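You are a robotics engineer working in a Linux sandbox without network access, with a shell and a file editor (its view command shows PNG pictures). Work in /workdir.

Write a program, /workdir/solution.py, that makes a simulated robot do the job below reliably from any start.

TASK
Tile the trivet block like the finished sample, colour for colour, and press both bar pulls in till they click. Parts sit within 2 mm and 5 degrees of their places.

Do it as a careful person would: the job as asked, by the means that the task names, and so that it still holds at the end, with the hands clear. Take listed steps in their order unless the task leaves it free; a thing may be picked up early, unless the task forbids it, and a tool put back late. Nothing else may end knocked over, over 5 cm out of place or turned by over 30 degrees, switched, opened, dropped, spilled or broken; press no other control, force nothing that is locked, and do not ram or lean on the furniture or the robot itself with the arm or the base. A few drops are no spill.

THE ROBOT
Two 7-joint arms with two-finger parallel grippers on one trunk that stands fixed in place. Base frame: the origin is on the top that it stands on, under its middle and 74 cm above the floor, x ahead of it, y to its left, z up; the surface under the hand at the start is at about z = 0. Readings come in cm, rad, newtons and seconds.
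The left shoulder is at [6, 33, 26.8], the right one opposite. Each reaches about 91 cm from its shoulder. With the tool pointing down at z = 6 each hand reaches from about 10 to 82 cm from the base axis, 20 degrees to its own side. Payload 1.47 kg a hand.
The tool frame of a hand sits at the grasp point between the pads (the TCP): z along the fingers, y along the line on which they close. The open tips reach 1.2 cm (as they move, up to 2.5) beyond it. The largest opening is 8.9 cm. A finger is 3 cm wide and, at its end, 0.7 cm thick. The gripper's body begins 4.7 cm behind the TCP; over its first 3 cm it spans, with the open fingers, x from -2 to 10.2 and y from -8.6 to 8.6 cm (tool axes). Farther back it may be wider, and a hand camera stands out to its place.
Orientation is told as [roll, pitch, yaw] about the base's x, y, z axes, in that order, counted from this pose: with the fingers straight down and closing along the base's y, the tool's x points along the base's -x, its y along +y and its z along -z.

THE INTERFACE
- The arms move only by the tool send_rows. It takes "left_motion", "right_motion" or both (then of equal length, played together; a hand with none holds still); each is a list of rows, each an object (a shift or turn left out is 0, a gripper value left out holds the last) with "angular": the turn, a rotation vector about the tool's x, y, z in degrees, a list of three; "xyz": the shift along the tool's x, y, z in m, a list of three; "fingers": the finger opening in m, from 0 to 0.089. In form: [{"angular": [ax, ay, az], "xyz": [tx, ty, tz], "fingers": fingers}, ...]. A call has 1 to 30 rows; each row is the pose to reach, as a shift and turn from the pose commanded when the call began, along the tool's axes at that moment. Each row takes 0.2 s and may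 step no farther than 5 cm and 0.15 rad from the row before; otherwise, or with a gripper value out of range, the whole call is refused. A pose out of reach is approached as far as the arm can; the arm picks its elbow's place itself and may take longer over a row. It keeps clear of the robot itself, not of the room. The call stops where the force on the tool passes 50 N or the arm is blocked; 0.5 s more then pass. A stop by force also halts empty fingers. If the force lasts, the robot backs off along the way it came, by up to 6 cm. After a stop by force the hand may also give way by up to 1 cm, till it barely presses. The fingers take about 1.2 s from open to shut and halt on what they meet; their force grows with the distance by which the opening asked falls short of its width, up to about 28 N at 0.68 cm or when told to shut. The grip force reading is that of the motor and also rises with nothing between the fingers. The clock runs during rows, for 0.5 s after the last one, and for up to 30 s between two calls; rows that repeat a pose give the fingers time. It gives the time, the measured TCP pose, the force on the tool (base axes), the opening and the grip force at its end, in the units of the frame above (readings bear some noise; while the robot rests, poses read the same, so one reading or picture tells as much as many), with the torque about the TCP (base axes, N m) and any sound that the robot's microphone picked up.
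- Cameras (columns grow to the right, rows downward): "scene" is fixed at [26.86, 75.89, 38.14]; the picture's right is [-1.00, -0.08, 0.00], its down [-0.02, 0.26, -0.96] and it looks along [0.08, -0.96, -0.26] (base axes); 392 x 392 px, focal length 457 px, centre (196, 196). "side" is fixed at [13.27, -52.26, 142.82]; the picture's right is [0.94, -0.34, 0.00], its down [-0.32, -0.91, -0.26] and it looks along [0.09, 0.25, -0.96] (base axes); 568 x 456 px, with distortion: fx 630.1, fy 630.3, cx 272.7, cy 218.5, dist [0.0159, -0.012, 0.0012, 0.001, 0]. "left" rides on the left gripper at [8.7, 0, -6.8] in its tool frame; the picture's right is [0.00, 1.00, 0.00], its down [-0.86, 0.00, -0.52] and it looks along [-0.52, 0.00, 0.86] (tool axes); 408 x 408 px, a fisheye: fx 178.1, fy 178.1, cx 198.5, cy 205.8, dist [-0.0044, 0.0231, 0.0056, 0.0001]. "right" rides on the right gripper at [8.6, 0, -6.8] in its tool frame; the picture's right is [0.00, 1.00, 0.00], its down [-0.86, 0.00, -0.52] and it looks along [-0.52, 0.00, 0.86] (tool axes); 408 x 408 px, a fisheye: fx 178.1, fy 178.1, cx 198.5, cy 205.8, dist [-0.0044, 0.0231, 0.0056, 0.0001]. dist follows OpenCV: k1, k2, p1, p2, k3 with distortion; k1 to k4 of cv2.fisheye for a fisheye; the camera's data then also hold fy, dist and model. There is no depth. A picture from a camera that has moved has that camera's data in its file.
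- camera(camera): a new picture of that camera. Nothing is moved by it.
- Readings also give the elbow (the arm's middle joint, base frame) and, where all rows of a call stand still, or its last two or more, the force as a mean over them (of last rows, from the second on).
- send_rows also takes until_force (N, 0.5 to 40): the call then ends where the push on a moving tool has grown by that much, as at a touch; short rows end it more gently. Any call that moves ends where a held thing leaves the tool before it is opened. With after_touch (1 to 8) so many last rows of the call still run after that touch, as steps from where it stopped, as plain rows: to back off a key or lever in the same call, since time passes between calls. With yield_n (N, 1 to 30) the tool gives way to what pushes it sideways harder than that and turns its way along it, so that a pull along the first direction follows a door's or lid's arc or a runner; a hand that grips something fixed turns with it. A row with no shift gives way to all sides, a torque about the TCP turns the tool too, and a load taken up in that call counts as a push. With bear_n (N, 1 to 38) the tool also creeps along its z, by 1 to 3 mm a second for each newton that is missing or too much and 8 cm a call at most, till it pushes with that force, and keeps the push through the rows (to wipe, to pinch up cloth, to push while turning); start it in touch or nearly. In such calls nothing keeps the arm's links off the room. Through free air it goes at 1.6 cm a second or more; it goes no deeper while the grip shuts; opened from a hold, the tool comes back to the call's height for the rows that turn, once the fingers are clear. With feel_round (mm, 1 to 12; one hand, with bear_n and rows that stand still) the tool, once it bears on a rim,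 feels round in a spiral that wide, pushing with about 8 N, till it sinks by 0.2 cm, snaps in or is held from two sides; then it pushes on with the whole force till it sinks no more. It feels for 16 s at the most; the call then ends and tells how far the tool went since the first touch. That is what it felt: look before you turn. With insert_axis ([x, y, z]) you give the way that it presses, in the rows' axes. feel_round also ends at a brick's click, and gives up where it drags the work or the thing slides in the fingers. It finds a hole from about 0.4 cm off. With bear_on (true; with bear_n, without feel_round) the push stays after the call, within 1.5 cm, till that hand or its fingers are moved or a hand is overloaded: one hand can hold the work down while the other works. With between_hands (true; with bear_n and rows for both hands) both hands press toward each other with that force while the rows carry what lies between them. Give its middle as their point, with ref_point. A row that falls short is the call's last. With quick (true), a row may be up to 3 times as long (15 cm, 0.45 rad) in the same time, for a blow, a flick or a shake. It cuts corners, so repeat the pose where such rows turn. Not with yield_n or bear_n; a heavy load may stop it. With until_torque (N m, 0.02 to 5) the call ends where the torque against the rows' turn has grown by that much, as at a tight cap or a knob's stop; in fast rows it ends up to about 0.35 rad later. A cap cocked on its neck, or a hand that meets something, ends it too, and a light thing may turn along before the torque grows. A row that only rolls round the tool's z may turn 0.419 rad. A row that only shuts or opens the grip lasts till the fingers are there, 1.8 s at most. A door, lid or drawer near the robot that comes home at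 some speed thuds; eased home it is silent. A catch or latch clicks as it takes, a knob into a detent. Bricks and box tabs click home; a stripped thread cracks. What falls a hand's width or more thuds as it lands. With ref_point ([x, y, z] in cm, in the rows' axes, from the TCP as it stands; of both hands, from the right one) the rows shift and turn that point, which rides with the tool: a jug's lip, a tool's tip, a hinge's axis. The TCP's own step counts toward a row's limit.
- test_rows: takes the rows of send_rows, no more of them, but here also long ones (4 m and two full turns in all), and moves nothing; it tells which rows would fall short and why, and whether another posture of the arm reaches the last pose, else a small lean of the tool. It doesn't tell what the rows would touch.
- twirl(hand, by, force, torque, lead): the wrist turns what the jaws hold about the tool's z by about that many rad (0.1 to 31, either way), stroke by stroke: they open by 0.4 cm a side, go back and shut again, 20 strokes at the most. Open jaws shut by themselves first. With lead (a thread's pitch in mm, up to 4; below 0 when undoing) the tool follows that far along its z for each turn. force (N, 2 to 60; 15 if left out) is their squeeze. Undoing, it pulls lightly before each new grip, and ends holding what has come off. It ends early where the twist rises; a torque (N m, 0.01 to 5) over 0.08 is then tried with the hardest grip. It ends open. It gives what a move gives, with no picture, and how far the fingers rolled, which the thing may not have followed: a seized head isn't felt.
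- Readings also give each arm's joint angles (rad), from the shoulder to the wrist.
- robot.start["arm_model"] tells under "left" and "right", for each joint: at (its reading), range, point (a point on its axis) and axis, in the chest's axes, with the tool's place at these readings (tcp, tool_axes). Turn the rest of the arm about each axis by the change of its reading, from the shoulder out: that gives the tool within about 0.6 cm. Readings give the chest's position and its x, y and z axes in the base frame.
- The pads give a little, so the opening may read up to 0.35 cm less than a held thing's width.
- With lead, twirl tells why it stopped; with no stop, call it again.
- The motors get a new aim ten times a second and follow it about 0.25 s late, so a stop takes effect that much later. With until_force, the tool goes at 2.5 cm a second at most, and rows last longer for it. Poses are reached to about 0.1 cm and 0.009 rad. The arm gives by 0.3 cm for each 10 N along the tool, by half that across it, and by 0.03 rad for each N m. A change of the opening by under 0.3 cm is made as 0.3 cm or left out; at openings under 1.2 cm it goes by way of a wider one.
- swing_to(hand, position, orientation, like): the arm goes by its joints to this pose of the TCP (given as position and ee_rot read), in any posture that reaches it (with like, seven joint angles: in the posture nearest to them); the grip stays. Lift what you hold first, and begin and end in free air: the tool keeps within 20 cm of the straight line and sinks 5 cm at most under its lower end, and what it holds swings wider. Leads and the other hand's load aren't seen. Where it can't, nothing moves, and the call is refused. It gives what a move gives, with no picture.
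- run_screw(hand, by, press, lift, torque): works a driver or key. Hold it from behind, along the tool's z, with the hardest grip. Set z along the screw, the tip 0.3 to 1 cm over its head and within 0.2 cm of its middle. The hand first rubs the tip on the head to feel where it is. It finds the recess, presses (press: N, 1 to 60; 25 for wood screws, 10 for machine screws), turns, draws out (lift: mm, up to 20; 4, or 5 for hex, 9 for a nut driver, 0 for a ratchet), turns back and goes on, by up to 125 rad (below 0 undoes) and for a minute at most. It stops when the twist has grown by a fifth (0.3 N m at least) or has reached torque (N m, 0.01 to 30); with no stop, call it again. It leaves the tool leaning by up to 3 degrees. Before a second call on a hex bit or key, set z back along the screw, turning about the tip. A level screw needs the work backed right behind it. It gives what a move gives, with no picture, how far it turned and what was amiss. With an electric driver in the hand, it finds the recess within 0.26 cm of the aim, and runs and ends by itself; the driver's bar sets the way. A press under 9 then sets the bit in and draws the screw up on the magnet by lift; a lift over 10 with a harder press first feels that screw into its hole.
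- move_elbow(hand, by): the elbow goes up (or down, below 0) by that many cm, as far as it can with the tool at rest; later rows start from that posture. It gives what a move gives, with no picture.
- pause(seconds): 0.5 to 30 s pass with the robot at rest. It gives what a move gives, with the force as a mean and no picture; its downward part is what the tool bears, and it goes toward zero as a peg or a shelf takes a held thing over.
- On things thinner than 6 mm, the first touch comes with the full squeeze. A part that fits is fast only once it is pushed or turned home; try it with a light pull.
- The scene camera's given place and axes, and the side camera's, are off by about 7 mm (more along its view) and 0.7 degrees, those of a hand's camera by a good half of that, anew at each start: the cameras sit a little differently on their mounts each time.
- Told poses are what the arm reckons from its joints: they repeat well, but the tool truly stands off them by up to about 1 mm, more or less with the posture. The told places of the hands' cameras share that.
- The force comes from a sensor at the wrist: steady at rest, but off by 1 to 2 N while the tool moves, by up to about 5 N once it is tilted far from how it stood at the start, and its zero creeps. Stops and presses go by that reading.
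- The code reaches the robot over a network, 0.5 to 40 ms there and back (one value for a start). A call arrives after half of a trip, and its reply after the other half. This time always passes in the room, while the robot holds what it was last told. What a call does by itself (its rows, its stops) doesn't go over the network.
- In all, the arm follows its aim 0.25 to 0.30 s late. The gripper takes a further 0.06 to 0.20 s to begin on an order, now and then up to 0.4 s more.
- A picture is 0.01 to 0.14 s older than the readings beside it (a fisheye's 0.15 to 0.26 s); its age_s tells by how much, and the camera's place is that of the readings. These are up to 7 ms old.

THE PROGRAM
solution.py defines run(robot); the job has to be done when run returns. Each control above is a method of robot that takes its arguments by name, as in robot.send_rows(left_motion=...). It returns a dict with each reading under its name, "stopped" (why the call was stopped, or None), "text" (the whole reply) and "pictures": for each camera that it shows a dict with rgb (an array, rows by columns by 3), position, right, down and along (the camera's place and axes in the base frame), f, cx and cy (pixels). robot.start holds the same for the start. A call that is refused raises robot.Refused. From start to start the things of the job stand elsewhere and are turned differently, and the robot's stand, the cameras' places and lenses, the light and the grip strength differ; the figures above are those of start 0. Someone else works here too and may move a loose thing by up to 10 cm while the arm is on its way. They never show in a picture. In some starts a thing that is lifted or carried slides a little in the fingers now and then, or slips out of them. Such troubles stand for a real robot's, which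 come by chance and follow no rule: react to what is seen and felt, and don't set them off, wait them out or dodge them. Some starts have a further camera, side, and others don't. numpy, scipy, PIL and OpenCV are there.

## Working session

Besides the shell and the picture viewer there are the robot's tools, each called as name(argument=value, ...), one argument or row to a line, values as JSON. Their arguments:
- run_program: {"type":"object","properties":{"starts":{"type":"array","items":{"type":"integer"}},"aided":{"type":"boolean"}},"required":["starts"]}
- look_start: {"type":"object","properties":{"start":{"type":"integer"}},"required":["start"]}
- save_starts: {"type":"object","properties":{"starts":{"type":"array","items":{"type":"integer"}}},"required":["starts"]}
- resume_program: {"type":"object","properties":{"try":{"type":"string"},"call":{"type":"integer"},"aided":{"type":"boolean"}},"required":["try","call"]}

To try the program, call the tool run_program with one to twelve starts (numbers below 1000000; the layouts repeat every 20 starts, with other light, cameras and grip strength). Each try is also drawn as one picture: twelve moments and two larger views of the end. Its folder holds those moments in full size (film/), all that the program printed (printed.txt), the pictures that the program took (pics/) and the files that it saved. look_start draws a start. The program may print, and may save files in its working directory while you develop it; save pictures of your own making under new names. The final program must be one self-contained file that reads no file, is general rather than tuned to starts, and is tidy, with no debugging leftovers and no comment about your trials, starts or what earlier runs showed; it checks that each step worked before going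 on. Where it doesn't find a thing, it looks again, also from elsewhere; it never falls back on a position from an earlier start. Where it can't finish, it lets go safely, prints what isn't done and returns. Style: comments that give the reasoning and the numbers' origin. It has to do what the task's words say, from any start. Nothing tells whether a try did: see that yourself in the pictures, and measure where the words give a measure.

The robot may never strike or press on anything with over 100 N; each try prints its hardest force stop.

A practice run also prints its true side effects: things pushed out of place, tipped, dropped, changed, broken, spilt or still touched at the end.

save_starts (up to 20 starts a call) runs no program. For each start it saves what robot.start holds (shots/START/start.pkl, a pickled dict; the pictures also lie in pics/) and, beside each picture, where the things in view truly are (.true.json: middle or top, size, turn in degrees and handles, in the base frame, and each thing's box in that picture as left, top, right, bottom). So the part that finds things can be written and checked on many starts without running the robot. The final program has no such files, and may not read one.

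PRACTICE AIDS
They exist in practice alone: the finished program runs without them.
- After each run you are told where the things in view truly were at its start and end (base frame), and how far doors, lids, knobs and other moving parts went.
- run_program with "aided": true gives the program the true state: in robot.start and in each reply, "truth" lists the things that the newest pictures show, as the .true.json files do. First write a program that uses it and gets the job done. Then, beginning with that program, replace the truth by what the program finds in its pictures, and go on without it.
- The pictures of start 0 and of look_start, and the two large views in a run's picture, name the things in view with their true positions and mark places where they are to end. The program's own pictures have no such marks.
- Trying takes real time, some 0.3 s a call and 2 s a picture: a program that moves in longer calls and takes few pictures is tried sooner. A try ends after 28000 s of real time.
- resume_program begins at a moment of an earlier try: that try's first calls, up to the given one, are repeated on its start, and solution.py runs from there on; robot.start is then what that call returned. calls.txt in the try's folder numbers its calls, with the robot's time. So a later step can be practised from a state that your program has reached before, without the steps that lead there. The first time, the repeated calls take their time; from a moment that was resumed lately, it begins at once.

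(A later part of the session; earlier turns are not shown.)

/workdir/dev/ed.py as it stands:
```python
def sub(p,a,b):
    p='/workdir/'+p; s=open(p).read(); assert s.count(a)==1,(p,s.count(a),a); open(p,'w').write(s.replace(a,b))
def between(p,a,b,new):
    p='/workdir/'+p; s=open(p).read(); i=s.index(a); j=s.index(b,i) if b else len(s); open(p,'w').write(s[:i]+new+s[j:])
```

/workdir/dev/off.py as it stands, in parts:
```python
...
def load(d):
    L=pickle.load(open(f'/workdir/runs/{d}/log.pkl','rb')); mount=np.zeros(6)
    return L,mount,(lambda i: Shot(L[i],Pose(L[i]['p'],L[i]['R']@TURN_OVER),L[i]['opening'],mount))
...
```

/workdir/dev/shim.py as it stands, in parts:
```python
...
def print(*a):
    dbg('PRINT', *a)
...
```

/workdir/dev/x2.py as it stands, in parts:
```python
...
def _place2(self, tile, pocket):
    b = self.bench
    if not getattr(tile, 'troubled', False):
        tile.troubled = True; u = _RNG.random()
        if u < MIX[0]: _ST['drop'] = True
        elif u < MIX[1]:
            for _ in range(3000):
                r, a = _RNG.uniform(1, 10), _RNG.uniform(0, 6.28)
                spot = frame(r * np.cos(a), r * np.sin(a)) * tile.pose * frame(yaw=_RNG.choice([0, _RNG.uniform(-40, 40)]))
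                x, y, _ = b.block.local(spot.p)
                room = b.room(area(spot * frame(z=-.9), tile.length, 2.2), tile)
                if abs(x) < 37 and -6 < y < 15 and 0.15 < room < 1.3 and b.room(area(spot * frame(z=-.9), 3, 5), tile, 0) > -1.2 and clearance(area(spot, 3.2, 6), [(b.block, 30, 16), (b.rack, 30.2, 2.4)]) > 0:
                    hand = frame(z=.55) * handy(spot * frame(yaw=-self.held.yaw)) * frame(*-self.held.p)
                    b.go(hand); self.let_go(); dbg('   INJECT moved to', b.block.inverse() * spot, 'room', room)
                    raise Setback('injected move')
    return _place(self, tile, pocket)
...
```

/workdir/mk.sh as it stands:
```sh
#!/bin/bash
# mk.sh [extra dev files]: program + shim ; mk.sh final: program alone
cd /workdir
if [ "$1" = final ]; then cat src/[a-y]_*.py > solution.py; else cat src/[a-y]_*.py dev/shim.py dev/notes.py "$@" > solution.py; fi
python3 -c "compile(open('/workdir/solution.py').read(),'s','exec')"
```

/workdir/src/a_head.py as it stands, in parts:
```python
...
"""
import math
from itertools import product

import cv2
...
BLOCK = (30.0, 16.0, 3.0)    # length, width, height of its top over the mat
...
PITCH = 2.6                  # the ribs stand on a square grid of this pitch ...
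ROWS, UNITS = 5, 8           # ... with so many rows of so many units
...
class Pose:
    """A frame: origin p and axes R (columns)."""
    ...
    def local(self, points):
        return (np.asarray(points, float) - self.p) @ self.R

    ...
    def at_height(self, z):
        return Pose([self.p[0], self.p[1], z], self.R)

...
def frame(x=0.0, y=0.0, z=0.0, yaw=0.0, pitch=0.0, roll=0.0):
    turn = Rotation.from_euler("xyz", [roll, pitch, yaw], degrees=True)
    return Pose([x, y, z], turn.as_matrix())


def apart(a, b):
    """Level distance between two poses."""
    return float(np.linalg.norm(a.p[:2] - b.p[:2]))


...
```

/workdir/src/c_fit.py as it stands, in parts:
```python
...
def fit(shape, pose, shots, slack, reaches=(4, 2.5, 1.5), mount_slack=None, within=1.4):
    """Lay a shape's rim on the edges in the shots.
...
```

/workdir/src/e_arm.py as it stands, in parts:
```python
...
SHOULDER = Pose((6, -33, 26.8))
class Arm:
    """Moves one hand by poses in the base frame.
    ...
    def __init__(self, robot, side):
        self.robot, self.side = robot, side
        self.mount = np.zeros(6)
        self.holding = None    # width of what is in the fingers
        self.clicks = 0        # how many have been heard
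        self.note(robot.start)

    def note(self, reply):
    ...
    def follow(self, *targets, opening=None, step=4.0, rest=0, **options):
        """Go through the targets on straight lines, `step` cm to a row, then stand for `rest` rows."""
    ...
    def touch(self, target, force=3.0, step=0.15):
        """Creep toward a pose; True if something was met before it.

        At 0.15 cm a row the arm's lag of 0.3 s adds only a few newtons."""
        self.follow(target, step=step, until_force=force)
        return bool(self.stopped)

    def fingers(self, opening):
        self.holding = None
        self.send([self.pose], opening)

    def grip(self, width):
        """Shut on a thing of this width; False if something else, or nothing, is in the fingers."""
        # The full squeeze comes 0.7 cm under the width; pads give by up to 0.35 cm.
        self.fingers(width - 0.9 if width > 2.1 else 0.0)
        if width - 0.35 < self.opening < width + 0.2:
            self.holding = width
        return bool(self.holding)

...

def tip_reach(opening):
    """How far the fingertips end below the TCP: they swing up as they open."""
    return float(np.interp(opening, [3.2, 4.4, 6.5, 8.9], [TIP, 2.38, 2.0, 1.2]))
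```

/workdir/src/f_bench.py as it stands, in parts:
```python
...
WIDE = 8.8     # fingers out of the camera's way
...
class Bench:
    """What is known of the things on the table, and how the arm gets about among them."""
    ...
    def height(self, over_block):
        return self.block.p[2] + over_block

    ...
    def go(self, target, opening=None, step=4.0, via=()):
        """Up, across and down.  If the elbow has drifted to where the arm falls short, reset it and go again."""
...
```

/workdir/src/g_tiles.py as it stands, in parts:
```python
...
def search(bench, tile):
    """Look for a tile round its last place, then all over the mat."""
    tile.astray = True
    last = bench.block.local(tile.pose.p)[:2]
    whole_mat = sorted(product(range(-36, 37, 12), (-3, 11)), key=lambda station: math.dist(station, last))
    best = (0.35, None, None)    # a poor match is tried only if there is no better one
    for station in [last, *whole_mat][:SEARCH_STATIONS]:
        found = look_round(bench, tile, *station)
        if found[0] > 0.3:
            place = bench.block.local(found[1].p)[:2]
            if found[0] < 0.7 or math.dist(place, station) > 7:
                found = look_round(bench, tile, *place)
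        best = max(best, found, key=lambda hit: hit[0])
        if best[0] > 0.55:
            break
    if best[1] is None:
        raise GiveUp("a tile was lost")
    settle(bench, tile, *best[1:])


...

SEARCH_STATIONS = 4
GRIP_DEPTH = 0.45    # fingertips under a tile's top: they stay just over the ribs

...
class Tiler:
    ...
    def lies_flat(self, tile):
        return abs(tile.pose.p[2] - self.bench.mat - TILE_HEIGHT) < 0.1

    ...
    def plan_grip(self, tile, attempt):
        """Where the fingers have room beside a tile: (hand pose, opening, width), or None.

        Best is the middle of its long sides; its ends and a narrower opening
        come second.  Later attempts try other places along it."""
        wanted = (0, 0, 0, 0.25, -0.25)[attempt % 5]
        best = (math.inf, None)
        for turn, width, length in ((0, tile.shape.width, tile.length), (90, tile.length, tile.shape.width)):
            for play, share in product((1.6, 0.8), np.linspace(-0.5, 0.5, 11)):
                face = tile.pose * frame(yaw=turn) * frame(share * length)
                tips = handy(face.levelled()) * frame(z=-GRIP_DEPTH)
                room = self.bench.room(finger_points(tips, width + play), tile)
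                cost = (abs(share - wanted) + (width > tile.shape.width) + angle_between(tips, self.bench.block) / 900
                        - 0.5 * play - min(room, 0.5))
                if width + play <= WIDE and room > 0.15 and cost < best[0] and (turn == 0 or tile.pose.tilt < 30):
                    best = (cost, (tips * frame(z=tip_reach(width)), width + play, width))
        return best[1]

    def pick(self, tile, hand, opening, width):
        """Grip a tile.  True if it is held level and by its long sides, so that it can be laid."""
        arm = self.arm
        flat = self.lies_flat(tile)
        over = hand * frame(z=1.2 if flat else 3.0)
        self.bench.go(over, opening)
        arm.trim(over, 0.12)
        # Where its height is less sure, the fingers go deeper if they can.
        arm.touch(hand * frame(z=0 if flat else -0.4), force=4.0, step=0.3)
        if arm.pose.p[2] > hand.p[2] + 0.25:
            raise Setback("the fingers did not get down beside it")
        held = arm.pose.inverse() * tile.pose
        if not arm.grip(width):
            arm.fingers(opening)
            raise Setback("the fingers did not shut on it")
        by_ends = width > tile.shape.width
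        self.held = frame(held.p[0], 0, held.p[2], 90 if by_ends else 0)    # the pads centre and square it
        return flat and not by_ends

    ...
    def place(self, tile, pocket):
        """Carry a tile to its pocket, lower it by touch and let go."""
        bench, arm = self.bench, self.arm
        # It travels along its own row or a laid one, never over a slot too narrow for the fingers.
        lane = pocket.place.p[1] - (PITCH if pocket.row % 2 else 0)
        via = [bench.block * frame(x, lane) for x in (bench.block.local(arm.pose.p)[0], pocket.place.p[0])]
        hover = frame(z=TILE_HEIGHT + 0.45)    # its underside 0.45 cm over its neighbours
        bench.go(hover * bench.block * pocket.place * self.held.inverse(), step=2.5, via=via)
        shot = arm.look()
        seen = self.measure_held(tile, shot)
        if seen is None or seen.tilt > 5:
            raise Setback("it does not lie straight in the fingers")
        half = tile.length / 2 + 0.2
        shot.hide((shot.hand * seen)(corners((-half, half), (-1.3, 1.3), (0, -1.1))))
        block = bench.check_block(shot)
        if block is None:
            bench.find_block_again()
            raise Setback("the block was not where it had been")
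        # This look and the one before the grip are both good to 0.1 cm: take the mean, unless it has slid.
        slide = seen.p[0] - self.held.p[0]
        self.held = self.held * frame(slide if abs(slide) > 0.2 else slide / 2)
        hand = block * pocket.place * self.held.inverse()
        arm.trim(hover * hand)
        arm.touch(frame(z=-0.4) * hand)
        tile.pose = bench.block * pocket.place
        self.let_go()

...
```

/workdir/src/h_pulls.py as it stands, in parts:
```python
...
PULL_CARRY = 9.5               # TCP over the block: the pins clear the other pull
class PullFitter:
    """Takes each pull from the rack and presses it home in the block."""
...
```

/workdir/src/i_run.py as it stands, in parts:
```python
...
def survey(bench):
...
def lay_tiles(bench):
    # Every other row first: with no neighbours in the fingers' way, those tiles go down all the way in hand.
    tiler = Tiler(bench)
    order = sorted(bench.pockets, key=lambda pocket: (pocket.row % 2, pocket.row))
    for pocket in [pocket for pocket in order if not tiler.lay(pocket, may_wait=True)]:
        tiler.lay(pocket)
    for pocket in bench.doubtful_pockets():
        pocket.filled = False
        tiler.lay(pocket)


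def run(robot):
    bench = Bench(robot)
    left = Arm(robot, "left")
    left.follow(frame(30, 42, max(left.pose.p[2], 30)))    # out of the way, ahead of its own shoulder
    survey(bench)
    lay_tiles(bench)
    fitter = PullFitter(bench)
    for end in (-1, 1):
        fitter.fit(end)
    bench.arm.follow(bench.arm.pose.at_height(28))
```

```bash
cd /workdir && cut -c1-520 runs/013_start17/dbg.txt
```

```text
   6.3 19.20 -41.30 -84 right hand would fall short: row 3, 4 (row 3: joint 2, 4 at its end (1 is at the shoulder); short by 2.3 cm and 0.0 rad; another posture of the arm reaches the last pose)
   6.3 19.20 -41.30 0 right hand would fall short: row 1, 2, 3, 4 (row 1: the arm would meet the robot's body; short by 5.8 cm and 0.401 rad; another posture of the arm reaches the last pose)
   6.3 19.20 -41.30 80 right hand would fall short: row 1, 2, 3, 4 (row 1: joint 2, 7 at its end (1 is at the shoulder); short by 4.5 cm and 0.611 rad; another posture of the arm reaches the last pose)
   6.3 19.20 -41.30 -170 right hand would fall short: row 3, 4 (row 3: joint 2, 4 at its end (1 is at the shoulder); short by 2.3 cm and 0.0 rad; another posture of the arm reaches the last pose)
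   6.3 19.20 -33 -84 right hand would fall short: row 1, 2, 3, 4 (row 1: the arm would meet the robot's body; short by 1.8 cm and 0.0 rad; no clear posture reaches the last pose from here)
   6.3 19.20 -33 0 right hand would fall short: row 1, 2, 3, 4 (row 1: the arm would meet the robot's body; short by 4.1 cm and 0.332 rad; no clear posture reaches the last pose from here; it does with the tool turned by [0.0, 0.524, 0.0] rad about the base axes)
   6.3 19.20 -33 80 right hand would fall short: row 1, 2, 3, 4 (row 1: joint 2, 7 at its end (1 is at the shoulder); short by 1.9 cm and 0.297 rad; no clear posture reaches the last pose from here)
   6.3 19.20 -33 -170 right hand would fall short: row 2, 3, 4 (row 2: joint 2, 4 at its end (1 is at the shoulder); short by 1.0 cm and 0.0 rad; another posture of the arm reaches the last pose)
   6.3 22 -41.30 -84 every row is in reach
   6.3 22 -41.30 0 every row is in reach
   6.3 22 -41.30 80 right hand would fall short: row 1, 2, 3, 4 (row 1: joint 2, 7 at its end (1 is at the shoulder); short by 3.8 cm and 0.576 rad; another posture of the arm reaches the last pose)
   6.3 22 -41.30 -170 every row is in reach
   6.3 22 -33 -84 right hand would fall short: row 3, 4 (row 3: joint 2, 4 at its end (1 is at the shoulder); short by 1.2 cm and 0.0 rad; no clear posture reaches the last pose from here; it does with the tool turned by [-0.035, 0.262, 0.0] rad about the base axes)
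   6.3 22 -33 0 right hand would fall short: row 1, 2, 3, 4 (row 1: the arm would meet the robot's body; short by 2.0 cm and 0.192 rad; no clear posture reaches the last pose from here; it does with the tool turned by [0.0, 0.262, 0.0] rad about the base axes)
   6.3 22 -33 80 right hand would fall short: row 1, 2, 3, 4 (row 1: joint 2, 7 at its end (1 is at the shoulder); short by 1.5 cm and 0.279 rad; no clear posture reaches the last pose from here; it does with the tool turned by [-0.262, 0.052, 0.0] rad about the base axes)
   6.3 22 -33 -170 right hand would fall short: row 3, 4 (row 3: joint 2, 4 at its end (1 is at the shoulder); short by 1.2 cm and 0.0 rad; another posture of the arm reaches the last pose)
   6.3 22 -20 -84 every row is in reach
   6.3 22 -20 0 every row is in reach
   6.3 22 -20 80 every row is in reach
   6.3 22 -20 -170 every row is in reach
   6.3 17 -50 -84 every row is in reach
   6.3 17 -50 0 right hand would fall short: row 2, 3, 4 (row 2: joint 2, 7 at its end (1 is at the shoulder); short by 1.8 cm and 0.0 rad; another posture of the arm reaches the last pose)
   6.3 17 -50 80 right hand would fall short: row 1, 2, 3, 4 (row 1: joint 2, 7 at its end (1 is at the shoulder); short by 8.3 cm and 0.838 rad; another posture of the arm reaches the last pose)
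   6.3 17 -50 -170 every row is in reach
   6.3 19 -15 -84 every row is in reach
   6.3 19 -15 0 every row is in reach
   6.3 19 -15 80 every row is in reach
   6.3 19 -15 -170 every row is in reach
   6.3    MEND ([ 34.99 -30.01  20.04] y-80.0 t0.2) [-3.6, -47.09, 51.21]
   8.6    MENDED ([ 41.78 -19.94  29.08] y0.0 t0.1) [7.2, -44.91, 54.1]
  13.2 real -84 15 ([ 19.22 -41.22  14.94] y-84.0 t0.1) [-22.49, -39.79, 31.79] [0.127, -1.543, -0.632, 3.053, -0.63, 1.616, -1.6] None
  15.5 real -84 9.60 ([ 19.18 -41.32   9.6 ] y-84.0 t0.1) [-22.5, -41.5, 26.3] [0.143, -1.689, -0.979, 3.159, -0.976, 1.679, -1.517] None
  17.5 real -84 5.20 ([ 19.34 -41.35   7.56] y-84.0 t0.3) [-18.8, -45.01, 15.5] [0.271, -2.016, -1.274, 3.161, -1.264, 2.012, -1.386] None
  19.0    MEND ([ 19.33 -41.3   26.97] y-83.9 t0.1) [-15.81, -52.48, 32.31]
  21.1    MENDED ([ 41.83 -19.88  29.14] y0.0 t0.1) [7.39, -45.09, 53.98]
  24.8 real 0 15 ([ 23.47 -37.15  17.58] y-0.1 t0.2) [-7.62, -59.39, 25.2] [0.972, -1.749, -0.78, 2.876, -0.834, 1.932, -2.365] None
  27.4 real 0 9.60 ([ 19.17 -41.32   9.66] y-0.1 t0.2) [-20.2, -45.59, 20.31] [0.291, -1.88, -1.073, 3.131, -1.075, 1.888, -2.859] None
  29.3 real 0 5.20 ([ 19.27 -41.31   7.51] y-0.1 t0.2) [-18.71, -44.99, 15.47] [0.271, -2.019, -1.278, 3.161, -1.265, 2.016, -2.847] None
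  30.9    MEND ([ 19.27 -41.32  27.01] y0.0 t0.1) [-14.41, -54.3, 31.2]
  32.9    MENDED ([ 41.78 -19.83  29.09] y-0.0 t0.2) [7.4, -45.01, 54.01]
  39.9 real -170 15 ([ 19.2  -41.37  14.98] y-169.9 t0.3) [-22.1, -30.8, 36.29] [-0.152, -1.407, -0.415, 3.082, -0.412, 1.457, -0.353] None
  42.3 real -170 9.60 ([ 19.18 -41.26   9.6 ] y-170.0 t0.2) [-22.6, -41.21, 27.08] [0.134, -1.665, -0.958, 3.163, -0.958, 1.656, -0.023] None
  44.2 real -170 5.20 ([ 19.33 -41.37   7.38] y-170.1 t0.3) [-18.71, -45.0, 15.3] [0.269, -2.019, -1.29, 3.161, -1.279, 2.018, 0.119] None
  45.8 END calls 54 pics 0 cpu 0.10
```

```bash
cd /workdir && python3 - <<'E'
import json,glob,pickle
for s in range(20):
    f=glob.glob(f'shots/{s}/**/*right.true.json',recursive=True)+glob.glob(f'shots/{s}/**/*scene.true.json',recursive=True)
    for g in f:
        d=json.load(open(g)); d=d if isinstance(d,list) else d.get('things',d)
        b=[t for t in d if 'block' in t['name']]
        if b:
            st=pickle.load(open(f'shots/{s}/start.pkl','rb'))
            print(s,{k:v for k,v in b[0].items() if k in('centre','middle','yaw','turn')}, st['chest position'] if 'chest position' in st else '', st['arm_model']['right']['point'][0]); break
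E
ls shots
```

```text
0 {'centre': [27.5, -22.0, 2.6], 'yaw': -90.0} [-0.01, 0.0, 26.8] [6.0, -33.0, 0.0]
1 {'centre': [27.5, -22.0, 2.6], 'yaw': -90.0} [-0.01, 0.01, 26.8] [6.0, -33.0, 0.0]
2 {'centre': [27.0, -20.1, 2.6], 'yaw': -90.0} [0.01, 0.02, 26.79] [6.0, -33.0, 0.0]
3 {'centre': [27.3, -20.9, 2.6], 'yaw': -90.0} [0.01, -0.0, 26.79] [6.0, -33.0, 0.0]
4 {'centre': [27.5, -22.0, 2.6], 'yaw': -90.0} [-0.0, 0.0, 26.8] [6.0, -33.0, 0.0]
5 {'centre': [27.5, -22.0, 2.6], 'yaw': -90.0} [0.01, -0.02, 26.79] [6.0, -33.0, 0.0]
6 {'centre': [27.5, -22.0, 2.6], 'yaw': -90.0} [-0.0, 0.0, 26.81] [6.0, -33.0, 0.0]
7 {'centre': [27.5, -22.0, 2.6], 'yaw': -90.0} [0.0, 0.0, 26.8] [6.0, -33.0, 0.0]
8 {'centre': [27.1, -20.3, 2.6], 'yaw': -89.0} [0.01, 0.0, 26.8] [6.0, -33.0, 0.0]
9 {'centre': [27.5, -22.0, 2.6], 'yaw': -90.0} [0.01, -0.02, 26.81] [6.0, -33.0, 0.0]
10 {'centre': [27.5, -22.0, 2.6], 'yaw': -90.0} [0.01, -0.01, 26.78] [6.0, -33.0, 0.0]
11 {'centre': [27.2, -20.7, 2.6], 'yaw': -90.0} [-0.01, -0.01, 26.8] [6.0, -33.0, 0.0]
12 {'centre': [27.1, -20.8, 2.6], 'yaw': -90.0} [0.02, -0.0, 26.78] [6.0, -33.0, 0.0]
13 {'centre': [27.5, -22.0, 2.6], 'yaw': -90.0} [0.01, 0.0, 26.8] [6.0, -33.0, 0.0]
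14 {'centre': [27.5, -22.0, 2.6], 'yaw': -90.0} [0.0, 0.0, 26.81] [6.0, -33.0, 0.0]
15 {'centre': [27.7, -20.6, 2.6], 'yaw': -91.0} [-0.01, 0.0, 26.8] [6.0, -33.0, 0.0]
16 {'centre': [26.8, -20.7, 2.6], 'yaw': -90.0} [0.01, -0.0, 26.8] [6.0, -33.0, 0.0]
17 {'centre': [27.5, -22.0, 2.6], 'yaw': -90.0} [-0.02, -0.0, 26.8] [6.0, -33.0, 0.0]
18 {'centre': [27.5, -22.0, 2.6], 'yaw': -90.0} [-0.0, -0.02, 26.8] [6.0, -33.0, 0.0]
19 {'centre': [27.5, -22.0, 2.6], 'yaw': -90.0} [0.01, -0.0, 26.81] [6.0, -33.0, 0.0]
0
1
10
11
12
13
14
15
16
17
18
19
2
3
4
5
6
7
8
9
```

```bash
cd /workdir/dev && cat ed.py && python3 - <<'E'
from ed import *
sub('src/e_arm.py','''def tip_reach(opening):''','''def leaned(tips):
    """Near the shoulder the elbow folds up before an upright hand is down, so there it leans outward.

    The wrist is 27 cm over the fingertips and has to stay 18.5 cm from the shoulder."""
    distance = apart(tips, SHOULDER)
    axis = np.cross([0, 0, 1], tips.p - SHOULDER.p) / distance
    return Pose(tips.p, Rotation.from_rotvec(axis * max(18.5 - distance, 0) / 27).as_matrix() @ tips.R)


def tip_reach(opening):''')
sub('src/e_arm.py','''        self.holding = None    # width of what is in the fingers
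        self.clicks = 0        # how many have been heard
''','''        self.holding = None    # width of what is in the fingers
        self.taken_at = None   # where the hand was when it shut on that
        self.clicks = 0        # how many have been heard
''')
sub('src/e_arm.py','''            self.holding = width
''','''            self.holding, self.taken_at = width, self.pose
''')
sub('src/g_tiles.py','best = (cost, (tips * frame(z=tip_reach(width)), width + play, width))','best = (cost, (leaned(tips) * frame(z=tip_reach(width)), width + play, width))')
sub('src/g_tiles.py','flat = self.lies_flat(tile)\n        over','flat = self.lies_flat(tile) and hand.tilt < 1\n        over')
sub('src/g_tiles.py','''        # It travels along its own row or a laid one, never over a slot too narrow for the fingers.
        lane = pocket.place.p[1] - (PITCH if pocket.row % 2 else 0)
        via = [bench.block * frame(x, lane) for x in (bench.block.local(arm.pose.p)[0], pocket.place.p[0])]
''','''        # It travels along the middle row, which is laid first: if it slips there, it is easy to take up again.
        entry = np.clip(bench.block.local(arm.pose.p)[0], -BLOCK[0] / 2, BLOCK[0] / 2)
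        via = [bench.block * frame(x) for x in (entry, pocket.place.p[0])]
''')
sub('src/g_tiles.py','SEARCH_STATIONS = 4\n','')
sub('src/g_tiles.py','[last, *whole_mat][:SEARCH_STATIONS]','[last, *whole_mat]')
sub('src/i_run.py','key=lambda pocket: (pocket.row % 2, pocket.row))','key=lambda pocket: (pocket.row % 2, abs(pocket.row - ROWS // 2), pocket.row))')
between('src/i_run.py','def run(robot):','    bench.arm.follow(bench.arm.pose.at_height(28))\n','''def withdraw(bench):
    """Put back whatever is still in the fingers where it was taken, and lift the hand clear."""
    arm = bench.arm
    if arm.holding:
        with suppress(Setback):
            bench.go(arm.pose.at_height(bench.height(PULL_CARRY)))
            bench.go(arm.taken_at.at_height(bench.height(PULL_CARRY)))
        with suppress(Setback):
            arm.touch(arm.pose.at_height(arm.taken_at.p[2]), force=4.0, step=0.3)
        arm.fingers(min(arm.opening + 0.8, WIDE))
    arm.follow(arm.pose.at_height(28))


def report(bench):
    undone = [str(pocket) for pocket in bench.pockets if not pocket.filled] if bench.pockets else ["all tiles"]
    undone += [f"the {side} pull" for end, side in ((-1, "left"), (1, "right")) if end not in bench.pulls_home]
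    print("Not done: " + "; ".join(undone) if undone else "All tiles are laid and both pulls have clicked home.")


def run(robot):
    bench = Bench(robot)
    try:
        left = Arm(robot, "left")
        left.follow(frame(30, 42, max(left.pose.p[2], 30)))    # out of the way, ahead of its own shoulder
        survey(bench)
        lay_tiles(bench)
        fitter = PullFitter(bench)
        for end in (-1, 1):
            fitter.fit(end)
    except (GiveUp, Setback, robot.Refused) as reason:
        print("Stopping:", reason)
    with suppress(robot.Refused):
        withdraw(bench)
    report(bench)
''')
sub('src/a_head.py','import math\n','import math\nfrom contextlib import suppress\n')
sub('dev/x2.py','3, 5), tile, 0)','3, 5), tile)')
E
tail -30 ../src/i_run.py
```

```text
def sub(p,a,b):
    p='/workdir/'+p; s=open(p).read(); assert s.count(a)==1,(p,s.count(a),a); open(p,'w').write(s.replace(a,b))
def between(p,a,b,new):
    p='/workdir/'+p; s=open(p).read(); i=s.index(a); j=s.index(b,i) if b else len(s); open(p,'w').write(s[:i]+new+s[j:])
            bench.go(arm.pose.at_height(bench.height(PULL_CARRY)))
            bench.go(arm.taken_at.at_height(bench.height(PULL_CARRY)))
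        with suppress(Setback):
            arm.touch(arm.pose.at_height(arm.taken_at.p[2]), force=4.0, step=0.3)
        arm.fingers(min(arm.opening + 0.8, WIDE))
    arm.follow(arm.pose.at_height(28))


def report(bench):
    undone = [str(pocket) for pocket in bench.pockets if not pocket.filled] if bench.pockets else ["all tiles"]
    undone += [f"the {side} pull" for end, side in ((-1, "left"), (1, "right")) if end not in bench.pulls_home]
    print("Not done: " + "; ".join(undone) if undone else "All tiles are laid and both pulls have clicked home.")


def run(robot):
    bench = Bench(robot)
    try:
        left = Arm(robot, "left")
        left.follow(frame(30, 42, max(left.pose.p[2], 30)))    # out of the way, ahead of its own shoulder
        survey(bench)
        lay_tiles(bench)
        fitter = PullFitter(bench)
        for end in (-1, 1):
            fitter.fit(end)
    except (GiveUp, Setback, robot.Refused) as reason:
        print("Stopping:", reason)
    with suppress(robot.Refused):
        withdraw(bench)
    report(bench)
    bench.arm.follow(bench.arm.pose.at_height(28))
```

```bash
cd /workdir && sed -i '$ d' src/i_run.py && tail -4 src/i_run.py && ./mk.sh
```

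```text
        print("Stopping:", reason)
    with suppress(robot.Refused):
        withdraw(bench)
    report(bench)
```

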